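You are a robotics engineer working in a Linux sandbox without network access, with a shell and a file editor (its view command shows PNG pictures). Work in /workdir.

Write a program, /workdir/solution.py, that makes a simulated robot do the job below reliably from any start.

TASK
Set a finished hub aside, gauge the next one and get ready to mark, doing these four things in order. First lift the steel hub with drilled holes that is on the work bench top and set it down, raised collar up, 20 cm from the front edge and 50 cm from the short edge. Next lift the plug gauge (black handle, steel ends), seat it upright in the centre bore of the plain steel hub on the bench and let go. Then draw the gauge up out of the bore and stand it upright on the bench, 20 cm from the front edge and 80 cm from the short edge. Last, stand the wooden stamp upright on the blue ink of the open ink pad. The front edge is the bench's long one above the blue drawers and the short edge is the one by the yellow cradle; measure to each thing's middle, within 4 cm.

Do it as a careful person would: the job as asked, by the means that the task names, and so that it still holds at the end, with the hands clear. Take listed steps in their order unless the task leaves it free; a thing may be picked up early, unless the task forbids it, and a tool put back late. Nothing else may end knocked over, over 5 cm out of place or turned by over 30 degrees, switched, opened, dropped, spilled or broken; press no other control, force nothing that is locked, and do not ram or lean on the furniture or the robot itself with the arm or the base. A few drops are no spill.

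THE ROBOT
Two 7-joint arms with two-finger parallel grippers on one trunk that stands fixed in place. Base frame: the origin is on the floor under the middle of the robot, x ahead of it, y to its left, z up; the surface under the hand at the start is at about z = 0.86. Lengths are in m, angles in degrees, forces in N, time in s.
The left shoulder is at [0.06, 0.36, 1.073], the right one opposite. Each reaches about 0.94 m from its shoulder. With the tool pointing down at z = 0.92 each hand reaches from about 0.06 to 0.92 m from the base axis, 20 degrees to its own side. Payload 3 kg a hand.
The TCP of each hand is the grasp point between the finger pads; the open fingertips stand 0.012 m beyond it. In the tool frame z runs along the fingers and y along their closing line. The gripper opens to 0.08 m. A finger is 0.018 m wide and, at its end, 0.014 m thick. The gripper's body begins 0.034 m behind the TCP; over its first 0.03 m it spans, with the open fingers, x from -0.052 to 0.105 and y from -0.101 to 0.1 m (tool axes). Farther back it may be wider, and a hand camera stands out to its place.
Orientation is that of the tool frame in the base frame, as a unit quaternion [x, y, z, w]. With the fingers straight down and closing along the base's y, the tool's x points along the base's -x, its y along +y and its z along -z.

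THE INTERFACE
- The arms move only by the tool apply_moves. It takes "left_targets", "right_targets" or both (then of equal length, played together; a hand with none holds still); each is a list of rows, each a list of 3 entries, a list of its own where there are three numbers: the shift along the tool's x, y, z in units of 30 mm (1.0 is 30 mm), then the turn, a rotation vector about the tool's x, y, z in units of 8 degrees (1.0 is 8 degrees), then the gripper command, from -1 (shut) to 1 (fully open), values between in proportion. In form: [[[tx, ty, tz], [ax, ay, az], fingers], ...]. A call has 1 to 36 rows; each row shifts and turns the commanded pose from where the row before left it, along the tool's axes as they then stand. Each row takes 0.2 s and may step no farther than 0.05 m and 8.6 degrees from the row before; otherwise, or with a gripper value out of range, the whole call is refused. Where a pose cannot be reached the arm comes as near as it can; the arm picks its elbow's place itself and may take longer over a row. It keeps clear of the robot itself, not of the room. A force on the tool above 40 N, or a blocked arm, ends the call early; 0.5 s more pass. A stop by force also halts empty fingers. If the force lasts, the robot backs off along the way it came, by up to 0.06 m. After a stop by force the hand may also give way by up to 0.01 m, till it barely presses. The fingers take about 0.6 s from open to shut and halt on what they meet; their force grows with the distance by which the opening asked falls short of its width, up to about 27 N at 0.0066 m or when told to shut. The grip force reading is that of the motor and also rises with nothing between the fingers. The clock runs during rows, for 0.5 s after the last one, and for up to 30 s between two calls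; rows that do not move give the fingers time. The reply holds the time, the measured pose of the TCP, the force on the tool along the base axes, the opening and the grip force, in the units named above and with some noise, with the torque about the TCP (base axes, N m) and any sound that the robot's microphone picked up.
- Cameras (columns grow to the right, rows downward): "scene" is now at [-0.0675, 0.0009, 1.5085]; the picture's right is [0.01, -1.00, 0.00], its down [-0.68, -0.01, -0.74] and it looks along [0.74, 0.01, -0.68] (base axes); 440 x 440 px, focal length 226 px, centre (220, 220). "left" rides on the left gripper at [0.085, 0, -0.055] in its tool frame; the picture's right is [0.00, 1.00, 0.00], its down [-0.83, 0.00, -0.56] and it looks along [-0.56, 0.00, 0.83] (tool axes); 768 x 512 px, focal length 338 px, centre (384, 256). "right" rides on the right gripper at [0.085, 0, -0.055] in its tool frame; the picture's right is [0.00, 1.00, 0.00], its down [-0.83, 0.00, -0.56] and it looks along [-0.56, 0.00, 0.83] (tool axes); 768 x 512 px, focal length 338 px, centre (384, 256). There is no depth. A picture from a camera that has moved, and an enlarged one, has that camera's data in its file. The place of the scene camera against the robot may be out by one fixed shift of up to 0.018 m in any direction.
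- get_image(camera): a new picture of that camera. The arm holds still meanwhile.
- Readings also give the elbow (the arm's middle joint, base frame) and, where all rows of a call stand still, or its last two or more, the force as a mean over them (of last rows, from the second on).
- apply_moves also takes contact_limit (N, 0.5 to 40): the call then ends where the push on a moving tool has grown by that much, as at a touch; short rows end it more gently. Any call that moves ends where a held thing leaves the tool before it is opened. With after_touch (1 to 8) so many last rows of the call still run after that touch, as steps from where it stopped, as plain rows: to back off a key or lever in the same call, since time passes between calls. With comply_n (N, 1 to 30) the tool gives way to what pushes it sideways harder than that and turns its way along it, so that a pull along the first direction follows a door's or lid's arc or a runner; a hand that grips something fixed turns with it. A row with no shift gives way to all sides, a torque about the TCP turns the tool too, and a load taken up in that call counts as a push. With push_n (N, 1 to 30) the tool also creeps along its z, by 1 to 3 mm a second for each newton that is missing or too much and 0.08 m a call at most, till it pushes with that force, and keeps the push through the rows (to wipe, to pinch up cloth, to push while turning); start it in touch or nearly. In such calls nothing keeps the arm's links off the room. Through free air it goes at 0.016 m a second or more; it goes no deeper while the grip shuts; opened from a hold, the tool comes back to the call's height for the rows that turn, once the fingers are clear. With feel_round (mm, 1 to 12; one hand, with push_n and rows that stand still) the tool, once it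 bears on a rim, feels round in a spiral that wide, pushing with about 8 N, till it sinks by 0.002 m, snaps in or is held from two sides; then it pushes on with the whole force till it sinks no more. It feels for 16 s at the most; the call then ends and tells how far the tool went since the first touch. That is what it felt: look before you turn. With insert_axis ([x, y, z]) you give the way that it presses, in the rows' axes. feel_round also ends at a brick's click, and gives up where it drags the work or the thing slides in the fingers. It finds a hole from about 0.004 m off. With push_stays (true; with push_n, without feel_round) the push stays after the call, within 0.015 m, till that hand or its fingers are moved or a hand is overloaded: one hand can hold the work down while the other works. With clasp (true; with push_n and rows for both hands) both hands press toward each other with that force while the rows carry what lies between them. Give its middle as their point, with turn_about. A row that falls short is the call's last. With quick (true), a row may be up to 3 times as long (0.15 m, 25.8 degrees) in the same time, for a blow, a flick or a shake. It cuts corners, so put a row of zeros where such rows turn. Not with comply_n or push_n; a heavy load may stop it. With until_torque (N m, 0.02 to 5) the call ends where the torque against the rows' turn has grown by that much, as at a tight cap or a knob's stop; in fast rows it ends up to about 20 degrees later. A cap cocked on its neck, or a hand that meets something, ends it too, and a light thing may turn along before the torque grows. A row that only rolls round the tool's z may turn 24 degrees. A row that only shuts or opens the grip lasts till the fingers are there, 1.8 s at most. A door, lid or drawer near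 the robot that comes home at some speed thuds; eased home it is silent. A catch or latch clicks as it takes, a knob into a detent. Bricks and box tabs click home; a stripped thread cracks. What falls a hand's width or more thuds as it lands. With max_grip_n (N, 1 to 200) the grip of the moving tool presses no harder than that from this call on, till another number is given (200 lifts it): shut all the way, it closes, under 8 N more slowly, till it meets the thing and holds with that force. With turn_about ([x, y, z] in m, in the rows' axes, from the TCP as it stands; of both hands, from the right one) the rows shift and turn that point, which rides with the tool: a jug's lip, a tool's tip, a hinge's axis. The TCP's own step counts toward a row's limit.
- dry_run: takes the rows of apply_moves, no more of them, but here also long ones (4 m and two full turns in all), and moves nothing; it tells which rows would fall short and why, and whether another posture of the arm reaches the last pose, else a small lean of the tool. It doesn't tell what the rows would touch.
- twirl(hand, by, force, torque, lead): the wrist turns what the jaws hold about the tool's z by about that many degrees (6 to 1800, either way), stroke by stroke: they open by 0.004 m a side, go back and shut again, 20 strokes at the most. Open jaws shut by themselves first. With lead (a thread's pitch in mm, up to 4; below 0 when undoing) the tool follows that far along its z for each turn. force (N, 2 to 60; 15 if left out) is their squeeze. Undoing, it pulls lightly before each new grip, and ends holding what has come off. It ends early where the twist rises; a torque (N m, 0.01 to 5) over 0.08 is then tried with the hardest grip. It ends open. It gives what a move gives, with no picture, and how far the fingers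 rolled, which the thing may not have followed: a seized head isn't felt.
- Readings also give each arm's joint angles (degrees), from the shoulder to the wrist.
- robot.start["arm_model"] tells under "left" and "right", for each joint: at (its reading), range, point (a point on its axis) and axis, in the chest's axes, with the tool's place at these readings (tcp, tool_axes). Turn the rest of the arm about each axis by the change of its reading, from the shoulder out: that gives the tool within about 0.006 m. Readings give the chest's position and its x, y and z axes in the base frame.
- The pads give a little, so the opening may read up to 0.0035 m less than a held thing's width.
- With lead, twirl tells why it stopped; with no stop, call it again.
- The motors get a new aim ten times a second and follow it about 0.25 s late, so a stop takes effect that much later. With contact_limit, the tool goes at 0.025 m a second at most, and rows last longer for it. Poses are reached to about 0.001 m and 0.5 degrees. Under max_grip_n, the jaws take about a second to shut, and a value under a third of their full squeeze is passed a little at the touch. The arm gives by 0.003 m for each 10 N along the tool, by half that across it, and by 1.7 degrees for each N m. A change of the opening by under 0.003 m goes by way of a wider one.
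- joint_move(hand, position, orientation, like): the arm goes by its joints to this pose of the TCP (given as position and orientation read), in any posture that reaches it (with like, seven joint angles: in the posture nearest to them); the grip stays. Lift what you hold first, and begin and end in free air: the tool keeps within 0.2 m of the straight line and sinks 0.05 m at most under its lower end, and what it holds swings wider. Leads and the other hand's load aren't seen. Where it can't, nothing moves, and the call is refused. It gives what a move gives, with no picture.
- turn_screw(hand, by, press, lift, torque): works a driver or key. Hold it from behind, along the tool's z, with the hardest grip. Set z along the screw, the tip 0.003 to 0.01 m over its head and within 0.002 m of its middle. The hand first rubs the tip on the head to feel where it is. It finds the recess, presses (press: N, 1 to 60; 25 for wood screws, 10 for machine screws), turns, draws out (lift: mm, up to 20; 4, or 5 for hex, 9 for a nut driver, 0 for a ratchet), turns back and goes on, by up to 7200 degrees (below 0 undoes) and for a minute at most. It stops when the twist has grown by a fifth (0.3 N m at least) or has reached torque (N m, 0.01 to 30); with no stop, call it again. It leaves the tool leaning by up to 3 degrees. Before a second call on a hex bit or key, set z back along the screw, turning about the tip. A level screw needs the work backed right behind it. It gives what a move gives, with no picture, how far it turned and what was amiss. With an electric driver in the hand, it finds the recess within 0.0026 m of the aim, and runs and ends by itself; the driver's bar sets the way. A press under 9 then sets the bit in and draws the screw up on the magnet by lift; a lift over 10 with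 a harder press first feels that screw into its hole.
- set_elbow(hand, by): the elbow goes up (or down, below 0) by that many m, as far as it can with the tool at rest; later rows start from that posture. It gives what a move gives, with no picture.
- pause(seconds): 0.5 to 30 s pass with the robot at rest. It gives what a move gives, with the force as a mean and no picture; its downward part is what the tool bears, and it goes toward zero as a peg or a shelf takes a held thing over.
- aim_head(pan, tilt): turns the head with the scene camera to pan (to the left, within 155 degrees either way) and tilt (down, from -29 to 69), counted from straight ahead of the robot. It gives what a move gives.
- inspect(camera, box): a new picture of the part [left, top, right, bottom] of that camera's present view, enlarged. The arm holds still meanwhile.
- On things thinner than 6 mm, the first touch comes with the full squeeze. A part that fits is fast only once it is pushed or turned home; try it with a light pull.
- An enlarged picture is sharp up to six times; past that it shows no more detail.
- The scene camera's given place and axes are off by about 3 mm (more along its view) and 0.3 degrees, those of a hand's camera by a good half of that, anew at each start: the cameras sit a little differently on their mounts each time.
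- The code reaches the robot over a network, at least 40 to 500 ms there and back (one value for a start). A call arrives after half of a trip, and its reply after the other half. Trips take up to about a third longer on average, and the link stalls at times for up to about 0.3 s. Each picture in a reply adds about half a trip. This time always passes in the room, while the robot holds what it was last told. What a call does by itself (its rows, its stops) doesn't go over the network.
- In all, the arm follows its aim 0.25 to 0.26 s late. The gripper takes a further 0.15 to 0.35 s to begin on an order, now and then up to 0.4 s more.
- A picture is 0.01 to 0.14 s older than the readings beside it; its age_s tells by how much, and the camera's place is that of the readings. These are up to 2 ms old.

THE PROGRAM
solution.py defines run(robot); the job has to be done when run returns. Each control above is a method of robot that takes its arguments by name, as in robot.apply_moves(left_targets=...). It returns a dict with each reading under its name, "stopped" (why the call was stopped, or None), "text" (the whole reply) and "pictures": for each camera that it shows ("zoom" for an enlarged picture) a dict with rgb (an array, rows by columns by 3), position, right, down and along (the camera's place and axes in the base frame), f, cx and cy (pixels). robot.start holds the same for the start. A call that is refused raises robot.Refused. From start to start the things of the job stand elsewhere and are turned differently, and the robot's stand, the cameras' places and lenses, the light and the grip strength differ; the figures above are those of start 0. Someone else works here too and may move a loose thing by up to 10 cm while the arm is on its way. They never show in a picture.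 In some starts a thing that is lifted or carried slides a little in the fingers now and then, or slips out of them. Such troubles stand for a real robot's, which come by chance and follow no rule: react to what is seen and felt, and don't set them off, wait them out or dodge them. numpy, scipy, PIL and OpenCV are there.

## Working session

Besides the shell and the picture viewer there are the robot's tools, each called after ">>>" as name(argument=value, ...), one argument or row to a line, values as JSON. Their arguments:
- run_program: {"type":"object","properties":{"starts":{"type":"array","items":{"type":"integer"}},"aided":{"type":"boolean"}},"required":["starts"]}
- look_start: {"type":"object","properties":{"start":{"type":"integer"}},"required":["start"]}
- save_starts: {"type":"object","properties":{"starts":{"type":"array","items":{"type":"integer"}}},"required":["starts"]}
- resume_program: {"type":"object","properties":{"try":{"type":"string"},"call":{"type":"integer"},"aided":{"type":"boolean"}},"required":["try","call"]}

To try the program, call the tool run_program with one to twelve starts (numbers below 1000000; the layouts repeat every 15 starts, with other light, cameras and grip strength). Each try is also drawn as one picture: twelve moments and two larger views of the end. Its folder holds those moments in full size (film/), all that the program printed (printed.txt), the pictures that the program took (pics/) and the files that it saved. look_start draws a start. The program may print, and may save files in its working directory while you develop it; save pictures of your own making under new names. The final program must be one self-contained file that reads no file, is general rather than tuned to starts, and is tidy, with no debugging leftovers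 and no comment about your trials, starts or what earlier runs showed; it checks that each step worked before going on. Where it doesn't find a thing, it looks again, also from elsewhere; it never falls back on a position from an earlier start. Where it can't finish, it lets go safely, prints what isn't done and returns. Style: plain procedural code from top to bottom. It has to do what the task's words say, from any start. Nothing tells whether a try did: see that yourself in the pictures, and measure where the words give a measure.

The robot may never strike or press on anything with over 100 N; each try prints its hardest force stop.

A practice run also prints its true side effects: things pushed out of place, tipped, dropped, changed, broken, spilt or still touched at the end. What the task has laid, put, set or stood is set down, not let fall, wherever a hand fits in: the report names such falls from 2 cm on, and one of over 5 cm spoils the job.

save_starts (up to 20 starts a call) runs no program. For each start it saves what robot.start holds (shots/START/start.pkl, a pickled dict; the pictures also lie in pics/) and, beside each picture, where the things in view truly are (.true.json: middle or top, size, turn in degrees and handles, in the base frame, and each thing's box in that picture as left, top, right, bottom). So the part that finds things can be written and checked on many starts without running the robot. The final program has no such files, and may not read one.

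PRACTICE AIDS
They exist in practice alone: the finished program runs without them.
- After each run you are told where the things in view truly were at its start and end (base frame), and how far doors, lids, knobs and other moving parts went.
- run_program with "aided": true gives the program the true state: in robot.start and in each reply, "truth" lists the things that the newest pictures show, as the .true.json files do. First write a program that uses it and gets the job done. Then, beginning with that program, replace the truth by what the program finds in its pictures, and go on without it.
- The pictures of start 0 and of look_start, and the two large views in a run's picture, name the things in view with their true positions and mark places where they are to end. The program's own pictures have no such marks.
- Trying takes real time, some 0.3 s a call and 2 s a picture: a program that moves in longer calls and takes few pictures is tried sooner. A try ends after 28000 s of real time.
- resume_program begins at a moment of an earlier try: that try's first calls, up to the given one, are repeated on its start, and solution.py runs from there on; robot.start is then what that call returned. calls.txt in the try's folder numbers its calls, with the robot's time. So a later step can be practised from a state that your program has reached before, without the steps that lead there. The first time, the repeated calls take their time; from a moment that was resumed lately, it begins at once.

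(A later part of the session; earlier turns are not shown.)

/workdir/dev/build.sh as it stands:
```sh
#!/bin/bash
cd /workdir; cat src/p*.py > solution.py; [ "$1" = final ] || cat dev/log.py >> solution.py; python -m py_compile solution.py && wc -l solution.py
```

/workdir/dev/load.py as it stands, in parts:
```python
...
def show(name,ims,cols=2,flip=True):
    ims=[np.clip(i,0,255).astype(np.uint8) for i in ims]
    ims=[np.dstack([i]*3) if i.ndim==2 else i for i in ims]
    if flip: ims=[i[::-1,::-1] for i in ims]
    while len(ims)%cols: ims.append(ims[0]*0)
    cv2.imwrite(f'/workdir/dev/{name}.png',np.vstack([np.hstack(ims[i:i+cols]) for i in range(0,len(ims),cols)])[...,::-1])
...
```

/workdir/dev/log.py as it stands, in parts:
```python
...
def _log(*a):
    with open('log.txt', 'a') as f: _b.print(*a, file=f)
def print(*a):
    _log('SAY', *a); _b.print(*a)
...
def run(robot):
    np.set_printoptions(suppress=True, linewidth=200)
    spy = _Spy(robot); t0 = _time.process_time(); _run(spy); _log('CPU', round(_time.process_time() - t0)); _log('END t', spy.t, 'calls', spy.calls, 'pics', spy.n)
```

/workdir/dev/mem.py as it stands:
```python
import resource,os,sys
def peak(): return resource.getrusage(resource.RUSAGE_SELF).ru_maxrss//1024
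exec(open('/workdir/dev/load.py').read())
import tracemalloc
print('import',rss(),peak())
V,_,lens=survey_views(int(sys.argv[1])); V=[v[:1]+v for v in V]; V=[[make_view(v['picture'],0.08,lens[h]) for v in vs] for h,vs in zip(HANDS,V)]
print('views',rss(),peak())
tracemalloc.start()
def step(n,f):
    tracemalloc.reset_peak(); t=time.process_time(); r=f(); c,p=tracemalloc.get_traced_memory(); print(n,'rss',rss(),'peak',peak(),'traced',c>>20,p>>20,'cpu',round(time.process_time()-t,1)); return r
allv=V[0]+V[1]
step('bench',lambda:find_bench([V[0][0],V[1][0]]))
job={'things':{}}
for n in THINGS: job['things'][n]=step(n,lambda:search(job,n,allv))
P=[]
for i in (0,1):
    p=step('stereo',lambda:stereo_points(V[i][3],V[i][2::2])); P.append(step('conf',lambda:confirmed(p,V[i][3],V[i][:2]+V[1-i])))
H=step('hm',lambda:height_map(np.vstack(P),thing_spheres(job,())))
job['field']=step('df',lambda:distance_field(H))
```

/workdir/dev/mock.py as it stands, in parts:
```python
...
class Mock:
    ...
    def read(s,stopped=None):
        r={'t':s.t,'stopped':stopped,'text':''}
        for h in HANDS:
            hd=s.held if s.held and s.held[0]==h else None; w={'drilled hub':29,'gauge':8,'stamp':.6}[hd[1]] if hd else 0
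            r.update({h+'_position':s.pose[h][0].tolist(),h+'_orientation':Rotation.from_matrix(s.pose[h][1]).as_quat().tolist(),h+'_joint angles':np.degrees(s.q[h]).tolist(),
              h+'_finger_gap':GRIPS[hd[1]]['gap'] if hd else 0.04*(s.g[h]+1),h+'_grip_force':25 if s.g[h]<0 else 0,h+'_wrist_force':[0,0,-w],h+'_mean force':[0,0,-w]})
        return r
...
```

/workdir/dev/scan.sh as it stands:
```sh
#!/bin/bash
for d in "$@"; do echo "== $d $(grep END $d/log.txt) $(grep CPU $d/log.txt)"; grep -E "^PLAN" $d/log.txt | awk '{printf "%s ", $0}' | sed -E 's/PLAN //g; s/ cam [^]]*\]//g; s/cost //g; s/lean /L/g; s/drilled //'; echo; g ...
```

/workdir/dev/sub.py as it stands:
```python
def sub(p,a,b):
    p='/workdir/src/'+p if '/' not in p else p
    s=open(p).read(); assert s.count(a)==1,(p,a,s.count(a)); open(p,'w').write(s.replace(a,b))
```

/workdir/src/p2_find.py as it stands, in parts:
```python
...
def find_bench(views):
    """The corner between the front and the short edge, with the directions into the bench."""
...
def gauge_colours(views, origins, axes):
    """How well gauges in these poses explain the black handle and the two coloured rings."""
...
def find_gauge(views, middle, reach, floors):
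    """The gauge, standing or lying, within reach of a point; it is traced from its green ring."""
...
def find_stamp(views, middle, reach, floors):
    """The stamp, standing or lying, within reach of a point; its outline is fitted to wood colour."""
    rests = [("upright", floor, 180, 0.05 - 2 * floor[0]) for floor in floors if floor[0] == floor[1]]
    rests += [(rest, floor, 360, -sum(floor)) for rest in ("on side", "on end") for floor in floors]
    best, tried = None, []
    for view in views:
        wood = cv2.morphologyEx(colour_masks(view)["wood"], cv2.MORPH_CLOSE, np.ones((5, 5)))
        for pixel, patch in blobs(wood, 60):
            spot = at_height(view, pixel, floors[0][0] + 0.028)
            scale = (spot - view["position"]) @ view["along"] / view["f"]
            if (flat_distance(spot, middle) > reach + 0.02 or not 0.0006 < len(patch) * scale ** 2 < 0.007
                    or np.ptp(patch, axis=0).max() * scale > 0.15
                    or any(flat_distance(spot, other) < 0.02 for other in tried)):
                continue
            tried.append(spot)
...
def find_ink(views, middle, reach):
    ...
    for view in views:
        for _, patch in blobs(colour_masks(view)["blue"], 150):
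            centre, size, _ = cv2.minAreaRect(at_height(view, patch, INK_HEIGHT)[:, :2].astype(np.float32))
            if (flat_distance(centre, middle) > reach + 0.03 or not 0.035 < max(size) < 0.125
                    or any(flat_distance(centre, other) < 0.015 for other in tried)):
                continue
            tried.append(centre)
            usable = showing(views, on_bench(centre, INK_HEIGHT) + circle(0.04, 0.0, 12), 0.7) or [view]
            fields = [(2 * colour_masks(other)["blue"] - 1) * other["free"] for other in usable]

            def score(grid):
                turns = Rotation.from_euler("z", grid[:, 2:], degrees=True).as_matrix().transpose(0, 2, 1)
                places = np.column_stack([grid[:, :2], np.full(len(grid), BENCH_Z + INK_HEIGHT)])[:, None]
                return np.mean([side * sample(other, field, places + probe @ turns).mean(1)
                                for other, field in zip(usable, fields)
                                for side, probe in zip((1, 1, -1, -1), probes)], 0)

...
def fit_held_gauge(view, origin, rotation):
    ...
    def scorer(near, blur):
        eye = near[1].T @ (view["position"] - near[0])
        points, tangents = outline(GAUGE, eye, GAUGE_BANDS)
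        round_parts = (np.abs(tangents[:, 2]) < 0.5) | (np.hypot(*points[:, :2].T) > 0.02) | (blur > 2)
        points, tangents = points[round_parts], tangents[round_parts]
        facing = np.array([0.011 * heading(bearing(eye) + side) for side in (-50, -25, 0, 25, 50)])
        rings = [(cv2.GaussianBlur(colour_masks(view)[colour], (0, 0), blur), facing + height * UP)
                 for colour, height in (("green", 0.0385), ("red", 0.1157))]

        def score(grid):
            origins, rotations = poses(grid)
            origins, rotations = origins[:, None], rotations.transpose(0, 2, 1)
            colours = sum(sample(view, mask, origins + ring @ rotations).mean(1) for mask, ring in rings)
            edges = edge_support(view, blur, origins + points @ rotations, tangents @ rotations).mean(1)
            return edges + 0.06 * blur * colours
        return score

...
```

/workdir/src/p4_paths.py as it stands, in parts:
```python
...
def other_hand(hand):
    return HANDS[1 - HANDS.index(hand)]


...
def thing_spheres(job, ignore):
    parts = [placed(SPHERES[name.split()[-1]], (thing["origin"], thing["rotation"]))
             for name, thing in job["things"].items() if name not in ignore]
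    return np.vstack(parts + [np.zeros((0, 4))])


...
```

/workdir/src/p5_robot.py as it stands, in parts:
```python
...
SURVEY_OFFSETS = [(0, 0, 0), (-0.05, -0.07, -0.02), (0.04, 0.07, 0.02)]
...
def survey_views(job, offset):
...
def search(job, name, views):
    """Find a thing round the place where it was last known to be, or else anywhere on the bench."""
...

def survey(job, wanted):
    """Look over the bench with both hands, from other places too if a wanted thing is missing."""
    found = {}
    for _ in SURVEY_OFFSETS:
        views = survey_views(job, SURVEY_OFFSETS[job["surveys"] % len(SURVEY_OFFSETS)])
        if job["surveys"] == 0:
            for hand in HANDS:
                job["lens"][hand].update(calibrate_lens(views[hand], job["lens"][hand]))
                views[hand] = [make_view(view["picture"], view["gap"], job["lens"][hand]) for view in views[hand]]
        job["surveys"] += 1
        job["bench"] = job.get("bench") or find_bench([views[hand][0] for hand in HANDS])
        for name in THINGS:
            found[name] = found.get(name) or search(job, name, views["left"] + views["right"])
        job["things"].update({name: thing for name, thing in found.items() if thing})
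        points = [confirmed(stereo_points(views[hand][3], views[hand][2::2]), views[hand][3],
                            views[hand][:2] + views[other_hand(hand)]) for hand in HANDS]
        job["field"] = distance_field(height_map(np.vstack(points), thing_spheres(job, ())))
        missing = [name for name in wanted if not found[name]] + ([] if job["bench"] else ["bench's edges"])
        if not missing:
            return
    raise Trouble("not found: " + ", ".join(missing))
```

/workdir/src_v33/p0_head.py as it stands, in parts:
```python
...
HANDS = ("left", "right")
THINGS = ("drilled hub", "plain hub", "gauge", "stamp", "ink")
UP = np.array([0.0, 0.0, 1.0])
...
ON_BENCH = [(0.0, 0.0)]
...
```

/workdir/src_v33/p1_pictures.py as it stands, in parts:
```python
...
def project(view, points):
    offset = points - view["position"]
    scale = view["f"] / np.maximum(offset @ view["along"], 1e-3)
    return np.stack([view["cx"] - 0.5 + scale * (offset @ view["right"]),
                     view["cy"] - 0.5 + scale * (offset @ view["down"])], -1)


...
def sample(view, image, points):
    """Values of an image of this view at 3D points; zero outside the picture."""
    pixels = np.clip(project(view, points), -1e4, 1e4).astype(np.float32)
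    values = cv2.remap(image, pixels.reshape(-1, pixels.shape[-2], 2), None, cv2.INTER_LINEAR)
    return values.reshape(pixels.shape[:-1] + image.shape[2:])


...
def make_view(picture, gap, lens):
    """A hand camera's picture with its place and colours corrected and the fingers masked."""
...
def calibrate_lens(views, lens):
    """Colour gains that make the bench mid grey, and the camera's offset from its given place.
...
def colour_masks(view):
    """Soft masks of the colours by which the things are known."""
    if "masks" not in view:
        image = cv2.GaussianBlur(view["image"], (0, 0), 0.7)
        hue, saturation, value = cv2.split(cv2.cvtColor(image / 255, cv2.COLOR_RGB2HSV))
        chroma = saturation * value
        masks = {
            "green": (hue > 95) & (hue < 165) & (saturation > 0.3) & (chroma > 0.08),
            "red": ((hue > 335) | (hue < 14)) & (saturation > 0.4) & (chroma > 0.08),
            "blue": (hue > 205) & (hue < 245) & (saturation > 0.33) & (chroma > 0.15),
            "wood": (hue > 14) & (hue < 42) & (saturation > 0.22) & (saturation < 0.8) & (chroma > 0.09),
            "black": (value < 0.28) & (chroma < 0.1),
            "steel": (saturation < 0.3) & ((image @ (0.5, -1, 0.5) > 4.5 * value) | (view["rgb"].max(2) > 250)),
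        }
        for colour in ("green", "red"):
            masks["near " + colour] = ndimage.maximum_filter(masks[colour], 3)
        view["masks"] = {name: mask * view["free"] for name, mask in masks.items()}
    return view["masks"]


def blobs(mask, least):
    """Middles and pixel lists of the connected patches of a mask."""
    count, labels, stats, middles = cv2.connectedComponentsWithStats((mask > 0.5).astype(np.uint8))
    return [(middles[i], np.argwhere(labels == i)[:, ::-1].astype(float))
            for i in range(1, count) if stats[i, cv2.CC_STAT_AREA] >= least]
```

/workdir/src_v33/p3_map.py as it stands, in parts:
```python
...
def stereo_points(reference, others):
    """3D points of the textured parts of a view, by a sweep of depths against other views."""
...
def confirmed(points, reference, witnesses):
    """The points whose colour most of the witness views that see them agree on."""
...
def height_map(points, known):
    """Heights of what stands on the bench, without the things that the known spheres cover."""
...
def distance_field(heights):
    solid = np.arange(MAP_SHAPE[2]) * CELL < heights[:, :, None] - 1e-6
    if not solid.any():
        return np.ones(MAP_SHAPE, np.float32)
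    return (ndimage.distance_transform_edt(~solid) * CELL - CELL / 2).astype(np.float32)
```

```bash
cd /workdir; cat > dev/moved.py <<'E'
import sys,json,glob,numpy as np,re
TN = {'drilled hub': 'drilled steel hub', 'plain hub': 'plain steel hub', 'gauge': 'bore plug gauge', 'stamp': 'rubber stamp', 'ink': 'ink pad_top'}
def truth(k):
    th={}
    for s in (k,):
        for f in glob.glob(f'/workdir/shots/{s}/pics/*.true.json'):
            for t in json.load(open(f))['things']: th[t['name']+('_top' if 'top' in t else '')]=t.get('centre',t.get('top'))
    if 'plain steel hub' not in th and 'hub bore_top' in th: th['plain steel hub']=th['hub bore_top']
    return th
for d in sys.argv[1:]:
    try: l=[x for x in open(d+'/log.txt') if x.startswith('SURVEY')][0][7:]
    except Exception: continue
    n=int(d.split('start')[1]); s=eval(l[:l.rindex('}')+1]); tr=truth(n%15)
    print(d,[int(1000*np.hypot(*(np.array(tr[b][:2])-s[a][0]))) if b in tr and a in s else None for a,b in TN.items()])
E
python dev/moved.py runs/03[3-9]_* runs/04*
```

```text
runs/033_start19 [2, 2, 1, 1, 2]
runs/034_start16 [1, 5, 1, 1, 4]
runs/034_start17 [1, 2, 0, 1, 3]
runs/034_start18 [1, 4, 1, 1, 1]
runs/034_start26 [2, 2, 1, 2, 0]
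runs/034_start27 [3, 10, 4, 1, 2]
runs/034_start28 [2, 1, 1, 2, 3]
runs/037_start16 [1, 5, 1, 1, 4]
runs/038_start17 [1, 1, 1, 0, 4]
runs/039_start29 [1, 1, 1, 0, 4]
runs/039_start30 [1, 1, 1, 1, 4]
runs/039_start35 [1, 2, 1, 0, 3]
runs/039_start36 [0, 1, 1, 1, 4]
runs/039_start37 [2, 3, 1, 2, 3]
runs/039_start38 [1, 2, 1, 0, 3]
runs/039_start39 [0, 4, 1, 3, 2]
runs/039_start40 [0, 1, 2, 1, 2]
runs/040_start41 [1, 4, 1, 0, 2]
runs/040_start42 [1, 4, 1, 1, 3]
runs/040_start43 [1, 2, 1, 0, 2]
runs/040_start44 [2, 2, 2, 1, 2]
runs/040_start45 [1, 1, 1, 1, 4]
runs/040_start46 [1, 2, 2, 1, 2]
runs/041_start49 [1, 2, 0, 1, 3]
runs/041_start50 [0, 2, 0, 1, 2]
runs/041_start51 [2, 1, 0, 1, 2]
runs/041_start52 [5, 2, 1, 1, 3]
runs/041_start53 [4, 1, 1, 0, 2]
runs/041_start54 [3, 6, 1, 1, 3]
runs/041_start55 [1, 4, 1, 0, 2]
runs/041_start57 [2, 2, 2, 1, 2]
```

```bash
cd /workdir; rm -rf src_v41; cp -r src src_v41; cat dev/sub.py; python dev/t20.py > /tmp/t20_before.txt 2>&1; tail -20 /tmp/t20_before.txt | cut -c1-200; sed -n 1,30p dev/t20.py
```

```text
def sub(p,a,b):
    p='/workdir/src/'+p if '/' not in p else p
    s=open(p).read(); assert s.count(a)==1,(p,a,s.count(a)); open(p,'w').write(s.replace(a,b))
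0 g [ 3.1 -0.2] z0.000 up1 1.44 2.1s | g [ 3.1 -0.2] z0.000 up1 1.44 2.6s | s [ 1.3 -0.9] z0.000 up1 1.03 2.0s | s [ 1.3 -0.9] z0.000 up1 1.03 5.9s
1 g [-1.7  1.3] z0.000 up1 1.44 1.8s | g [-1.7  1.3] z0.000 up1 1.44 2.2s | s [-2.1  0.8] z0.000 up1 1.01 2.2s | s [-2.1  0.8] z0.000 up1 1.01 6.6s
2 g [-3.3  0.1] z0.000 up1 1.42 2.2s | g [-3.3  0.1] z0.000 up1 1.42 4.2s | s [-1.1  0.5] z0.000 up1 0.99 2.1s | s [-1.1  0.5] z0.000 up1 0.99 8.2s
3 g [-1.   0.4] z0.000 up1 1.38 2.4s | g [-1.   0.4] z0.000 up1 1.38 3.3s | s [-0.5 -0.2] z0.000 up1 1.02 1.5s | s [-0.5 -0.2] z0.000 up1 1.02 4.2s
4 g [0.5 0.1] z0.000 up1 1.43 2.4s | g [0.5 0.1] z0.000 up1 1.43 3.9s | s [-0.5 -0.4] z0.000 up1 1.02 1.4s | s [-0.5 -0.4] z0.000 up1 1.02 6.3s
5 g [-1.3 -0.7] z0.000 up1 1.39 1.6s | g [-1.3 -0.7] z0.000 up1 1.39 2.7s | s [-0.8 -1.1] z0.000 up1 1.00 2.2s | s [-0.8 -1.1] z0.000 up1 1.00 7.7s
6 g [-1.4  0.1] z0.000 up1 1.44 1.6s | g [-1.4  0.1] z0.000 up1 1.44 2.8s | s [-0.4  1.1] z0.000 up1 1.02 0.8s | s [-0.4  1.1] z0.000 up1 1.02 3.5s
7 g [ 0.4 -1.2] z0.000 up1 1.42 2.2s | g [ 0.4 -1.2] z0.000 up1 1.42 2.9s | s [1.8 0.9] z0.000 up1 1.00 2.6s | s [1.8 0.9] z0.000 up1 1.00 12.2s
8 g [-0.   0.5] z0.000 up1 1.46 2.1s | g [-0.   0.5] z0.000 up1 1.46 2.7s | s [-0.2 -0.1] z0.000 up1 0.96 4.7s | s [-0.2 -0.1] z0.000 up1 0.96 13.2s
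9 g [-0.5 -0.5] z0.000 up1 1.40 1.6s | g [-0.5 -0.5] z0.000 up1 1.40 2.4s | s [0.  0.5] z0.000 up1 1.00 1.9s | s [0.  0.5] z0.000 up1 1.00 6.6s
10 g [ 1.1 -1.3] z0.000 up1 1.46 1.7s | g [ 1.1 -1.3] z0.000 up1 1.46 2.7s | s [ 0.4 -1.2] z0.000 up1 1.01 3.8s | s [ 0.4 -1.2] z0.000 up1 1.01 9.5s
11 g [ 1.  -0.8] z0.000 up1 1.45 1.2s | g [ 1.  -0.8] z0.000 up1 1.45 2.4s | s [0.1 0.2] z0.000 up1 1.03 0.6s | s [0.1 0.2] z0.000 up1 1.03 2.3s
12 g [-0.6 -1. ] z0.000 up1 1.53 1.7s | g [-0.6 -1. ] z0.000 up1 1.53 3.1s | s [-0.5 -0.5] z0.000 up1 1.03 0.9s | s [-0.5 -0.5] z0.000 up1 1.03 4.3s
13 g [-0.5  1.5] z0.000 up1 1.46 2.5s | g [-0.5  1.5] z0.000 up1 1.46 3.7s | s [0.5 1.9] z0.000 up1 1.01 2.6s | s [0.5 1.9] z0.000 up1 1.01 8.1s
14 g [-2.1  0.8] z0.000 up1 1.45 2.0s | g [-2.1  0.8] z0.000 up1 1.45 3.4s | s [-0.7  0.8] z0.000 up1 0.99 3.4s | s [-0.7  0.8] z0.000 up1 0.99 7.7s
exec(open('/workdir/dev/load.py').read())
for s in range(15):
    try: V,truth,lens=survey_views(s)
    except FileNotFoundError: continue
    V=V[0]+V[1]; T={t['name']:t for t in truth if 'centre' in t} if isinstance(truth,list) else truth
    out=[]
    for name,k in (('gauge','bore plug gauge'),('stamp','rubber stamp')):
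        for fl in (ON_BENCH,FLOORS[name]):
            t0=time.time(); f=find(name,V,on_bench((0.7,0)),0.7,fl)
            out.append(f"{name[0]} {mm(f['origin'],T[k]['centre'])} z{f['origin'][2]-BENCH_Z:.3f} up{f['rotation'][2,2]:.0f} {f['score']:.2f} {time.time()-t0:.1f}s" if f else 'NONE')
    print(s,' | '.join(out),flush=True)
```

```bash
cd /workdir; python - <<'E'
exec(open('dev/sub.py').read())
sub('p1_pictures.py','''    values = cv2.remap(image, pixels.reshape(-1, pixels.shape[-2], 2), None, cv2.INTER_LINEAR)
''','''    values = cv2.remap(np.asarray(image, np.float32), pixels.reshape(-1, pixels.shape[-2], 2), None, cv2.INTER_LINEAR)
''')
sub('p1_pictures.py','''    """Soft masks of the colours by which the things are known."""''','''    """Masks of the colours by which the things are known."""''')
sub('p1_pictures.py','''{name: mask * view["free"] for name, mask in masks.items()}''','''{name: mask & (view["free"] > 0) for name, mask in masks.items()}''')
sub('p1_pictures.py','''cv2.connectedComponentsWithStats((mask > 0.5).astype(np.uint8))''','''cv2.connectedComponentsWithStats(mask.astype(np.uint8))''')
sub('p2_find.py','''cv2.morphologyEx(colour_masks(view)["wood"], cv2''','''cv2.morphologyEx(colour_masks(view)["wood"].astype(np.uint8), cv2''')
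sub('p2_find.py','''fields = [(2 * colour_masks(other)["blue"] - 1) * other["free"] for other in usable]''','''fields = [np.where(colour_masks(other)["blue"], other["free"], -other["free"]) for other in usable]''')
sub('p2_find.py','''cv2.GaussianBlur(colour_masks(view)[colour], (0, 0), blur)''','''cv2.GaussianBlur(np.float32(colour_masks(view)[colour]), (0, 0), blur)''')
sub('p5_robot.py','''def survey(job, wanted):
    """Look over the bench with both hands, from other places too if a wanted thing is missing."""
    found = {}
    for _ in SURVEY_OFFSETS:
        views = survey_views(job, SURVEY_OFFSETS[job["surveys"] % len(SURVEY_OFFSETS)])
        if job["surveys"] == 0:
            for hand in HANDS:
                job["lens"][hand].update(calibrate_lens(views[hand], job["lens"][hand]))
                views[hand] = [make_view(view["picture"], view["gap"], job["lens"][hand]) for view in views[hand]]
        job["surveys"] += 1
        job["bench"] = job.get("bench") or find_bench([views[hand][0] for hand in HANDS])
        for name in THINGS:
            found[name] = found.get(name) or search(job, name, views["left"] + views["right"])
        job["things"].update({name: thing for name, thing in found.items() if thing})
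        points = [confirmed(stereo_points(views[hand][3], views[hand][2::2]), views[hand][3],
                            views[hand][:2] + views[other_hand(hand)]) for hand in HANDS]
        job["field"] = distance_field(height_map(np.vstack(points), thing_spheres(job, ())))
        missing = [name for name in wanted if not found[name]] + ([] if job["bench"] else ["bench's edges"])
''','''def look_over_bench(job, names):
    """One round of views. Returns those of the named things that it shows, and points on all that stands there."""
    views = survey_views(job, SURVEY_OFFSETS[job["surveys"] % len(SURVEY_OFFSETS)])
    if job["surveys"] == 0:
        for hand in HANDS:
            job["lens"][hand].update(calibrate_lens(views[hand], job["lens"][hand]))
            views[hand] = [make_view(view["picture"], view["gap"], job["lens"][hand]) for view in views[hand]]
    job["surveys"] += 1
    job["bench"] = job.get("bench") or find_bench([views[hand][0] for hand in HANDS])
    points = [confirmed(stereo_points(views[hand][3], views[hand][2::2]), views[hand][3],
                        views[hand][:2] + views[other_hand(hand)]) for hand in HANDS]
    found = {name: search(job, name, views["left"] + views["right"]) for name in names}
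    return {name: thing for name, thing in found.items() if thing}, np.vstack(points)


def survey(job, wanted):
    """Look over the bench with both hands, from other places too if a wanted thing is missing."""
    unseen = THINGS
    for _ in SURVEY_OFFSETS:
        found, points = look_over_bench(job, unseen)
        job["things"].update(found)
        job["field"] = distance_field(height_map(points, thing_spheres(job, ())))
        unseen = [name for name in unseen if name not in found]
        missing = [name for name in wanted if name in unseen] + ([] if job["bench"] else ["bench's edges"])
''')
E
python dev/t20.py > /tmp/t20_after.txt 2>&1; diff <(sed -E 's/ [0-9.]+s//g' /tmp/t20_before.txt) <(sed -E 's/ [0-9.]+s//g' /tmp/t20_after.txt) && echo same; tail -3 /tmp/t20_after.txt; python dev/mem.py 11; awk 'length > 120 {print FILENAME": "FNR": "length}' src/*.py
```

```text
same
12 g [-0.6 -1. ] z0.000 up1 1.53 2.4s | g [-0.6 -1. ] z0.000 up1 1.53 2.9s | s [-0.5 -0.5] z0.000 up1 1.03 1.3s | s [-0.5 -0.5] z0.000 up1 1.03 3.8s
13 g [-0.5  1.5] z0.000 up1 1.46 2.8s | g [-0.5  1.5] z0.000 up1 1.46 4.4s | s [0.5 1.9] z0.000 up1 1.01 2.8s | s [0.5 1.9] z0.000 up1 1.01 7.8s
14 g [-2.1  0.8] z0.000 up1 1.45 2.2s | g [-2.1  0.8] z0.000 up1 1.45 3.1s | s [-0.7  0.8] z0.000 up1 0.99 1.7s | s [-0.7  0.8] z0.000 up1 0.99 5.6s
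import 84 85
views 223 223
bench rss 223 peak 223 traced 0 4 cpu 2.0
drilled hub rss 269 peak 269 traced 60 100 cpu 9.6
plain hub rss 276 peak 298 traced 60 113 cpu 6.6
gauge rss 277 peak 298 traced 60 64 cpu 2.8
stamp rss 277 peak 298 traced 60 62 cpu 3.9
ink rss 277 peak 298 traced 60 75 cpu 0.4
stereo rss 281 peak 298 traced 62 94 cpu 8.3
conf rss 281 peak 298 traced 62 67 cpu 0.1
stereo rss 281 peak 298 traced 65 98 cpu 8.5
conf rss 281 peak 298 traced 64 68 cpu 0.1
hm rss 289 peak 303 traced 64 97 cpu 0.9
df rss 275 peak 353 traced 71 152 cpu 0.9
```

```bash
cd /workdir; python - <<'E'
exec(open('dev/sub.py').read())
sub('/workdir/dev/log.py',"_log('CPU', round(_time.process_time() - t0))","import resource; _log('CPU', round(_time.process_time() - t0), 'MB', resource.getrusage(resource.RUSAGE_SELF).ru_maxrss >> 10)")
E
python dev/mock.py 10 | tail -3; FRESH=1 python dev/mock.py 3 | tail -3; dev/build.sh; rm -rf runs/0[0-2]*/pics runs/0[0-2]*/film; du -sh runs
```

```text
   PLAN stamp right cost 0.7 lean 15 
All four steps are done.
  t 196 calls 76 cpu 26
   PLAN stamp right cost 1.6 lean 15 
All four steps are done.
  t 167 calls 66 cpu 73
1779 solution.py
3.6G	runs
```

>>> run_program(
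  starts=[56,59,60,61,62,63],
  aided=false,
)

```text
start 56: the program ran to its end; ended at 294 s after 113 calls; force stops 0; side effects: none; picture: runs/042_start56/film.png
truly, at the start (base frame, m): drilled steel hub middle [0.691, 0.463, 0.877], turned -105.0 degrees; work bench top [0.69, -0.25, 0.86], turned -90.0 degrees; bore plug gauge middle [0.537, 0.109, 0.93], turned -15.0 degrees; hub bore top [0.762, 0.156, 0.86], turned 135.0 degrees; rubber stamp middle [0.443, -0.08, 0.899], turned -68.0 degrees; ink pad top [0.378, -0.235, 0.874], turned 172.0 degrees; ink pad middle [0.373, -0.271, 0.868], turned 172.0 degrees; plain steel hub middle [0.762, 0.156, 0.877], turned 175.0 degrees; left bench drawer middle [0.441, 0.25, 0.731], slid to 0.0 (shut 0.0, open 0.34); wire brush middle [0.94, 0.27, 0.88], turned -87.0 degrees
truly, at the end (base frame, m): drilled steel hub middle [0.473, 0.32, 0.877], turned -104.0 degrees; work bench top [0.69, -0.25, 0.86], turned -90.0 degrees; bore plug gauge middle [0.472, 0.022, 0.93], turned -15.0 degrees; hub bore top [0.762, 0.156, 0.86], turned 135.0 degrees; rubber stamp middle [0.376, -0.234, 0.913], turned -6.0 degrees; ink pad top [0.378, -0.235, 0.874], turned 172.0 degrees; feeder index button middle [0.675, -0.645, 0.93], slid to -0.0 (shut 0.0, open 0.004)
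truly, parts that move: left bench drawer slides from 0 (shut) to 340 (open) mm: 0 at the start, 0 to 0 on the way, 0 at the end; feeder index button slides from 0 (shut) to 4 (open) mm: -0 at the start, -0 to -0 on the way, -0 at the end; small spray bottle trigger turns from 0 (shut) to 20 (open) degrees: -0 at the start, -0 to -0 on the way, -0 at the end; right bench drawer slides from 0 (shut) to 340 (open) mm: 0 at the start, 0 to 0 on the way, 0 at the end
All four steps are done.

start 59: the program ran to its end; ended at 328 s after 134 calls; force stops 0; side effects: none; picture: runs/042_start59/film.png
truly, at the start (base frame, m): drilled steel hub middle [0.645, 0.223, 0.877], turned -59.0 degrees; work bench top [0.79, -0.25, 0.86], turned -90.0 degrees; bore plug gauge middle [0.875, 0.076, 0.93], turned -148.0 degrees; hub bore top [0.711, -0.24, 0.86], turned -93.0 degrees; rubber stamp middle [0.513, -0.12, 0.899], turned 54.0 degrees; ink pad top [0.469, -0.401, 0.874], turned 56.0 degrees; plain steel hub middle [0.711, -0.24, 0.877], turned -53.0 degrees; left bench drawer middle [0.541, 0.25, 0.731], slid to 0.0 (shut 0.0, open 0.34); ink pad middle [0.439, -0.381, 0.868], turned 56.0 degrees
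truly, at the end (base frame, m): drilled steel hub middle [0.573, 0.319, 0.877], turned -59.0 degrees; work bench top [0.79, -0.25, 0.86], turned -90.0 degrees; bore plug gauge middle [0.571, 0.02, 0.93], turned -151.0 degrees; hub bore top [0.711, -0.24, 0.86], turned -93.0 degrees; rubber stamp middle [0.467, -0.404, 0.913], turned 55.0 degrees; ink pad top [0.469, -0.401, 0.874], turned 56.0 degrees; ink pad middle [0.439, -0.381, 0.868], turned 56.0 degrees
truly, parts that move: left bench drawer slides from 0 (shut) to 340 (open) mm: 0 at the start, 0 to 0 on the way, 0 at the end; small spray bottle trigger turns from 0 (shut) to 20 (open) degrees: -0 at the start, -0 to -0 on the way, -0 at the end; right bench drawer slides from 0 (shut) to 340 (open) mm: 0 at the start, 0 to 0 on the way, 0 at the end; feeder index button slides from 0 (shut) to 4 (open) mm: -0 at the start, -0 to -0 on the way, -0 at the end; mark button slides from 0 (shut) to 4 (open) mm: -0 at the start, -0 to -0 on the way, -0 at the end
Trying to seat the gauge in the plain hub: the gauge is not in sight where it was
All four steps are done.

start 60: the program ran to its end; ended at 281 s after 115 calls; force stops 0; side effects: none; picture: runs/042_start60/film.png
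truly, at the start (base frame, m): drilled steel hub middle [0.75, 0.333, 0.877], turned 69.0 degrees; work bench top [0.69, -0.25, 0.86], turned -90.0 degrees; bore plug gauge middle [0.824, 0.102, 0.93], turned 59.0 degrees; hub bore top [0.653, -0.084, 0.86], turned 131.0 degrees; rubber stamp middle [0.468, -0.107, 0.899], turned 14.0 degrees; ink pad top [0.493, -0.527, 0.874], turned -48.0 degrees; plain steel hub middle [0.653, -0.084, 0.877], turned 171.0 degrees; ink pad middle [0.52, -0.503, 0.868], turned -48.0 degrees
truly, at the end (base frame, m): drilled steel hub middle [0.471, 0.319, 0.877], turned 68.0 degrees; work bench top [0.69, -0.25, 0.86], turned -90.0 degrees; bore plug gauge middle [0.468, 0.019, 0.93], turned 57.0 degrees; hub bore top [0.653, -0.084, 0.86], turned 131.0 degrees; rubber stamp middle [0.487, -0.529, 0.913], turned -48.0 degrees; ink pad top [0.493, -0.527, 0.874], turned -48.0 degrees; ink pad middle [0.52, -0.503, 0.868], turned -48.0 degrees; feeder index button middle [0.675, -0.645, 0.93], slid to -0.0 (shut 0.0, open 0.004)
truly, parts that move: feeder index button slides from 0 (shut) to 4 (open) mm: -0 at the start, -0 to -0 on the way, -0 at the end; small spray bottle trigger turns from 0 (shut) to 20 (open) degrees: -0 at the start, -0 to -0 on the way, -0 at the end; left bench drawer slides from 0 (shut) to 340 (open) mm: 0 at the start, 0 to 0 on the way, 0 at the end; right bench drawer slides from 0 (shut) to 340 (open) mm: 0 at the start, 0 to 0 on the way, 0 at the end; mark button slides from 0 (shut) to 4 (open) mm: -0 at the start, -0 to -0 on the way, -0 at the end; reset button slides from 0 (shut) to 4 (open) mm: -0 at the start, -0 to -0 on the way, -0 at the end; fixture clamp switch turns from 0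 (shut) to 90 (open) degrees: 0 at the start, 0 to 0 on the way, 0 at the end; main switch turns from 0 (shut) to 90 (open) degrees: 90 at the start, 90 to 90 on the way, 90 at the end
All four steps are done.

start 61: the program ran to its end; ended at 286 s after 112 calls; force stops 0; side effects: none; picture: runs/042_start61/film.png
truly, at the start (base frame, m): drilled steel hub middle [0.736, 0.253, 0.877], turned -172.0 degrees; work bench top [0.79, -0.3, 0.86], turned -90.0 degrees; bore plug gauge middle [0.786, 0.044, 0.93], turned -93.0 degrees; hub bore top [0.753, -0.224, 0.86], turned 64.0 degrees; rubber stamp middle [0.555, -0.226, 0.899], turned 116.0 degrees; ink pad top [0.496, -0.422, 0.874], turned -21.0 degrees; ink pad middle [0.509, -0.388, 0.868], turned -21.0 degrees; plain steel hub middle [0.753, -0.224, 0.877], turned 104.0 degrees; left bench drawer middle [0.541, 0.2, 0.731], slid to 0.0 (shut 0.0, open 0.34)
truly, at the end (base frame, m): drilled steel hub middle [0.575, 0.27, 0.877], turned -172.0 degrees; work bench top [0.79, -0.3, 0.86], turned -90.0 degrees; bore plug gauge middle [0.571, -0.03, 0.93], turned -93.0 degrees; hub bore top [0.753, -0.224, 0.86], turned 64.0 degrees; rubber stamp middle [0.497, -0.426, 0.913], turned 159.0 degrees; ink pad top [0.496, -0.422, 0.874], turned -21.0 degrees; ink pad middle [0.509, -0.388, 0.868], turned -21.0 degrees
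truly, parts that move: left bench drawer slides from 0 (shut) to 340 (open) mm: 0 at the start, 0 to 0 on the way, 0 at the end; small spray bottle trigger turns from 0 (shut) to 20 (open) degrees: -0 at the start, -0 to -0 on the way, -0 at the end; right bench drawer slides from 0 (shut) to 340 (open) mm: 0 at the start, 0 to 0 on the way, 0 at the end
All four steps are done.

start 62: the program ran to its end; ended at 297 s after 114 calls; force stops 0; side effects: none; picture: runs/042_start62/film.png
truly, at the start (base frame, m): drilled steel hub middle [0.657, 0.223, 0.877], turned 36.0 degrees; work bench top [0.64, -0.25, 0.86], turned -90.0 degrees; bore plug gauge middle [0.888, -0.098, 0.93], turned -170.0 degrees; hub bore top [0.653, -0.14, 0.86], turned 16.0 degrees; rubber stamp middle [0.338, -0.24, 0.899], turned -26.0 degrees; ink pad top [0.356, -0.373, 0.874], turned -121.0 degrees; ink pad middle [0.387, -0.392, 0.868], turned -121.0 degrees; plain steel hub middle [0.653, -0.14, 0.877], turned 56.0 degrees; small spray bottle trigger middle [0.861, 0.02, 1.04], turned to -0.0 degrees (shut 0.0, open 20.0); feeder index button middle [0.625, -0.645, 0.93], slid to -0.0 (shut 0.0, open 0.004); right bench drawer middle [0.391, -0.47, 0.731], slid to 0.0 (shut 0.0, open 0.34); left bench drawer middle [0.391, 0.25, 0.731], slid to 0.0 (shut 0.0, open 0.34)
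truly, at the end (base frame, m): drilled steel hub middle [0.419, 0.321, 0.877], turned 36.0 degrees; work bench top [0.64, -0.25, 0.86], turned -90.0 degrees; bore plug gauge middle [0.421, 0.021, 0.93], turned -170.0 degrees; hub bore top [0.653, -0.14, 0.86], turned 16.0 degrees; rubber stamp middle [0.358, -0.372, 0.913], turned 61.0 degrees; ink pad top [0.356, -0.373, 0.874], turned -121.0 degrees; feeder index button middle [0.625, -0.645, 0.93], slid to -0.0 (shut 0.0, open 0.004); ink pad middle [0.387, -0.392, 0.868], turned -121.0 degrees; mark button middle [0.625, -0.718, 0.93], slid to -0.0 (shut 0.0, open 0.004)
truly, parts that move: small spray bottle trigger turns from 0 (shut) to 20 (open) degrees: -0 at the start, -0 to -0 on the way, -0 at the end; feeder index button slides from 0 (shut) to 4 (open) mm: -0 at the start, -0 to -0 on the way, -0 at the end; right bench drawer slides from 0 (shut) to 340 (open) mm: 0 at the start, 0 to 0 on the way, 0 at the end; left bench drawer slides from 0 (shut) to 340 (open) mm: 0 at the start, 0 to 0 on the way, 0 at the end; mark button slides from 0 (shut) to 4 (open) mm: -0 at the start, -0 to -0 on the way, -0 at the end
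All four steps are done.

start 63: the program ran to its end; ended at 328 s after 118 calls; force stops 0; side effects: none; picture: runs/042_start63/film.png
truly, at the start (base frame, m): drilled steel hub middle [0.848, 0.31, 0.877], turned 163.0 degrees; work bench top [0.79, -0.25, 0.86], turned -90.0 degrees; bore plug gauge middle [0.63, 0.1, 0.93], turned 108.0 degrees; hub bore top [0.798, -0.013, 0.86], turned -37.0 degrees; rubber stamp middle [0.418, -0.103, 0.899], turned 98.0 degrees; ink pad top [0.658, -0.375, 0.874], turned 112.0 degrees; ink pad middle [0.625, -0.389, 0.868], turned 112.0 degrees; left bench drawer middle [0.541, 0.25, 0.731], slid to 0.0 (shut 0.0, open 0.34); plain steel hub middle [0.798, -0.013, 0.877], turned 3.0 degrees
truly, at the end (base frame, m): drilled steel hub middle [0.574, 0.316, 0.877], turned 162.0 degrees; work bench top [0.79, -0.25, 0.86], turned -90.0 degrees; bore plug gauge middle [0.57, 0.018, 0.93], turned 108.0 degrees; hub bore top [0.799, -0.013, 0.86], turned -37.0 degrees; rubber stamp middle [0.655, -0.377, 0.913], turned 113.0 degrees; ink pad top [0.658, -0.375, 0.874], turned 112.0 degrees
truly, parts that move: left bench drawer slides from 0 (shut) to 340 (open) mm: 0 at the start, 0 to 0 on the way, 0 at the end; small spray bottle trigger turns from 0 (shut) to 20 (open) degrees: -0 at the start, -0 to -0 on the way, -0 at the end; right bench drawer slides from 0 (shut) to 340 (open) mm: 0 at the start, 0 to 0 on the way, 0 at the end; feeder index button slides from 0 (shut) to 4 (open) mm: -0 at the start, -0 to -0 on the way, -0 at the end; mark button slides from 0 (shut) to 4 (open) mm: -0 at the start, -0 to -0 on the way, -0 at the end; reset button slides from 0 (shut) to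 4 (open) mm: -0 at the start, -0 to -0 on the way, -0 at the end
All four steps are done.
```

```bash
cd /workdir; dev/scan.sh runs/042_*; grep -n -B14 -A3 "not in sight" runs/042_start59/log.txt | cut -c1-220; ls runs/042_start59/*.pkl | tr '\n' ' '
```

```text
== runs/042_start56 END t 293.6 calls 113 pics 35 CPU 133 MB 306
hub left 0.3 L0 gauge left 0.0 L20 gauge left 0.0 L20 gauge left 0.0 L20 stamp right 2.1 L15 
  BORE [761.9 156.9 860. ] err 
   #52 t=144.3 l n=16 8 C [760.4 156.9 990.8] F[ 1.6 -0.4 -5.4] gap 45.7 N38 TOUCH15 
== runs/042_start59 END t 328.3 calls 134 pics 46 CPU 168 MB 297
hub left 0.0 L0 gauge left 2.1 L30 gauge left 2.1 L30 gauge left 2.2 L30 gauge left 2.2 L30 gauge right 0.0 L20 stamp right 1.0 L15 
SAY Trying to seat the gauge in the plain hub: the gauge is not in sight where it was
  BORE [ 712.3 -240.2  860. ] err 
   #73 t=185.8 l n=16 8 C [ 712.  -239.1 1015.9] F[-1.2 -0.5 -5.6] gap 46.0 N30 TOUCH9 
   #74 t=190.2 l n=19  P10 [ 711.  -239.6 1001.3] F[ 0.5 -3.6 -7.3] gap 46.0 N30  
   #75 t=194.5 l n=19  P10 [ 710.3 -239.   992. ] F[-0.3 -2.7 -4.4] gap 46.0 N30  
== runs/042_start60 END t 281.4 calls 115 pics 35 CPU 116 MB 299
hub left 0.3 L0 gauge left 0.0 L20 gauge left 0.0 L20 gauge left 0.0 L20 stamp right 1.6 L15 
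  BORE [653.4 -84.6 860. ] err 
   #52 t=128.5 l n=16 8 C [ 652.3  -84.9 1013.3] F[ 0.9  0.4 -6.8] gap 45.9 N35 TOUCH8 
   #53 t=133.0 l n=19  P10 [ 652.6  -84.  1005.5] F[ 2.6 -1.3 -8.1] gap 45.9 N35  
   #54 t=137.4 l n=19  P10 [652.8 -84.  994.9] F[  1.3   0.1 -10.1] gap 45.9 N35  
   #55 t=141.8 l n=19  P10 [653.3 -84.3 991.1] F[-0.1  0.2 -5.7] gap 45.8 N35  
== runs/042_start61 END t 286.1 calls 112 pics 35 CPU 131 MB 306
hub left 0.0 L0 gauge right 0.0 L20 gauge right 0.0 L20 gauge right 0.0 L20 stamp right 0.5 L15 
  BORE [ 754.3 -223.9  860. ] err 
  SEE v24 ink [ 0.4947 -0.4256  0.874 ] moved 8.1 score 0.71 err 
   #53 t=149.3 r n=16 8 C [ 754.5 -223.3  990.7] F[ 0.   0.1 -4.2] gap 46.0 N38 TOUCH15 
== runs/042_start62 END t 297.0 calls 114 pics 35 CPU 106 MB 298
hub left 1.5 L0 gauge right 1.6 L30 gauge right 1.6 L30 gauge right 0.0 L20 stamp left 1.0 L15 
  BORE [ 653.1 -139.2  860. ] err 
   #53 t=145.4 r n=16 8 C [ 652.9 -139.3  991.9] F[ 0.   0.2 -6.2] gap 45.9 N44 TOUCH15 
== runs/042_start63 END t 328.1 calls 118 pics 35 CPU 115 MB 301
hub left 0.1 L0 gauge left 0.0 L20 gauge left 0.0 L20 gauge left 0.0 L20 stamp right 1.6 L15 
  BORE [797.6 -13.3 860. ] err 
   #52 t=151.5 l n=16 8 C [ 795.7  -11.5 1024.7] F[-0.2  0.7 -4.2] gap 46.3 N42 TOUCH6 
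   #56 t=158.5 l n=16 8 C [ 796.5  -11.1 1010.8] F[ -1.2  -0.5 -14.8] gap 46.3 N42 TOUCH9 
   #57 t=163.2 l n=19  P10 [796.3 -11.6 991.4] F[-1.4 -2.9 -6.4] gap 45.9 N41  
10-   #24 t=64.7 l n=1  [645.3 222.9 889.7] F[-0.1 -0.  -0. ] gap 14.2 N0  
11-   #25 t=68.5 l n=12  [645.7 222.3 933.4] F[ -0.1  -0.4 -29.6] gap 14.2 N0  
12-   #26 t=69.5 l n=0  [645.7 223.1 933.1] F[ -0.    0.2 -29.7] gap 14.2 N0  
13-   #28 t=73.5 l n=9  [571.9 319.5 934.1] F[ -0.3   0.1 -29. ] gap 14.3 N0  
14-   #29 t=75.5 l n=2  [572.2 319.5 934.4] F[ -0.1   0.  -30.3] gap 14.3 N0  
15-   #30 t=79.5 l n=24 12 [573.3 319.1 890.1] F[-2.2  0.1 -6.1] gap 14.3 N0 TOUCH17 
16-   #31 t=81.0 l n=1  [572.  318.9 890. ] F[-0.6 -0.1 -0.2] gap 0.0 N23  
17-   #32 t=82.0 l n=2  [571.9 318.9 889.9] F[ 0.   0.1 -0.2] gap 0.0 N24  
18-   #33 t=84.7 l n=11  [571.5 318.5 985.6] F[1.  0.8 0.4] gap 0.0 N24  
19-   #34 t=86.1 l n=1  [571.6 318.5 985.5] F[ 0.1 -0.1  0. ] gap 80.2 N0  
20-  SEE v13 drilled hub [0.5737 0.32   0.86  ] moved 1.7 score 0.51 err 
21-PLAN gauge left cost 2.1 lean 30 cam 161 q[17 52  4 61 -4 37  2]
22-PLAN gauge left cost 2.1 lean 30 cam 161 q[17 52  4 61 -4 37  2]
23-   #38 t=97.1 l n=21  [ 815.7   95.9 1098. ] F[-0.3 -0.1  0.5] gap 80.2 N0  
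24:SAY Trying to seat the gauge in the plain hub: the gauge is not in sight where it was
25-   #40 t=103.3 l n=27  [ 377.1  559.4 1249.8] F[-0.8 -0.7  0.2] gap 80.2 N0  
26-SURVEY {'drilled hub': ([0.574, 0.32], 1.0, 0.43), 'plain hub': ([0.713, -0.241], 1.0, 0.41), 'gauge': ([0.878, 0.077], 1.0, np.float64(1.47)), 'stamp': ([0.515, -0.119], 1.0, 1.0), 'ink': ([0.473, -0.401], 1.0, 0.7)}
27-   #56 t=149.5 r n=13  [ 380.7 -559.9 1250. ] F[ 0.6  0.  -0.3] gap 80.3 N0  
runs/042_start59/job10.pkl runs/042_start59/job24.pkl runs/042_start59/job46.pkl runs/042_start59/v11.pkl runs/042_start59/v12.pkl runs/042_start59/v13.pkl runs/042_start59/v14.pkl runs/042_start59/v15.pkl runs/042_start59/v16.pkl runs/042_start59/v17.pkl runs/042_start59/v18.pkl runs/042_start59/v19.pkl runs/042_start59/v20.pkl runs/042_start59/v21.pkl runs/042_start59/v22.pkl runs/042_start59/v23.pkl runs/042_start59/v24.pkl runs/042_start59/v25.pkl runs/042_start59/v26.pkl runs/042_start59/v27.pkl runs/042_start59/v28.pkl runs/042_start59/v29.pkl runs/042_start59/v30.pkl runs/042_start59/v31.pkl runs/042_start59/v32.pkl runs/042_start59/v33.pkl runs/042_start59/v34.pkl runs/042_start59/v35.pkl runs/042_start59/v36.pkl runs/042_start59/v37.pkl runs/042_start59/v38.pkl runs/042_start59/v39.pkl runs/042_start59/v40.pkl runs/042_start59/v41.pkl runs/042_start59/v42.pkl runs/042_start59/v43.pkl runs/042_start59/v44.pkl runs/042_start59/v45.pkl runs/042_start59/v46.pkl 
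```

```bash
cd /workdir; cat > dev/t25.py <<'E'
exec(open('/workdir/dev/load.py').read())
def load_view(p):
    d=pickle.load(open(p,'rb')); return d,make_view(d['picture'],d['gap'],d['lens'])
d,v=load_view(sys.argv[1]); d2,v2=load_view(sys.argv[2])
ims=[]
for v_,d_ in ((v,d),(v2,d2)):
    g=d_['things']['gauge']; c=project(v_,g['origin']+0.07*UP).astype(int); m=colour_masks(v_)
    im=v_['image'].copy(); o=im.copy(); o[m['green']]=(0,255,0); o[m['red']]=(255,0,0); o[m['black']]=(0,0,255)
    s=np.s_[max(c[1]-90,0):max(c[1]-90,0)+180,c[0]-90:c[0]+90]
    ims+=[cv2.resize(x[s],None,fx=3,fy=3,interpolation=cv2.INTER_NEAREST) for x in (im,o)]
    print(g['origin'],[ (np.round(p),len(q)) for p,q in blobs(m['green'],3)][:8], gauge_colours([v_],g['origin'][None],UP[None]), find_gauge([v_],g['origin'],0.14,ON_BENCH))
show('a',ims)
E
python dev/t25.py runs/042_start59/v14.pkl runs/042_start59/v25.pkl
```

```text
[0.8772 0.0771 0.86  ] [(array([383.,  85.]), 257), (array([376., 274.]), 2826), (array([110., 277.]), 766)] [0.6667] None
[0.8776 0.0775 0.86  ] [(array([381.,  83.]), 229), (array([399.,  95.]), 6), (array([426., 187.]), 9), (array([428., 200.]), 8), (array([420., 269.]), 3268), (array([205., 297.]), 471), (array([ 48., 311.]), 192), (array([298., 354.]), 4)] [0.6667] {'origin': array([0.876 , 0.0769, 0.86  ]), 'rotation': array([[1., 0., 0.],
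       [0., 1., 0.],
       [0., 0., 1.]]), 'floors': [(np.float64(0.0), np.float64(0.0))], 'score': np.float64(1.2991989655194938)}
```

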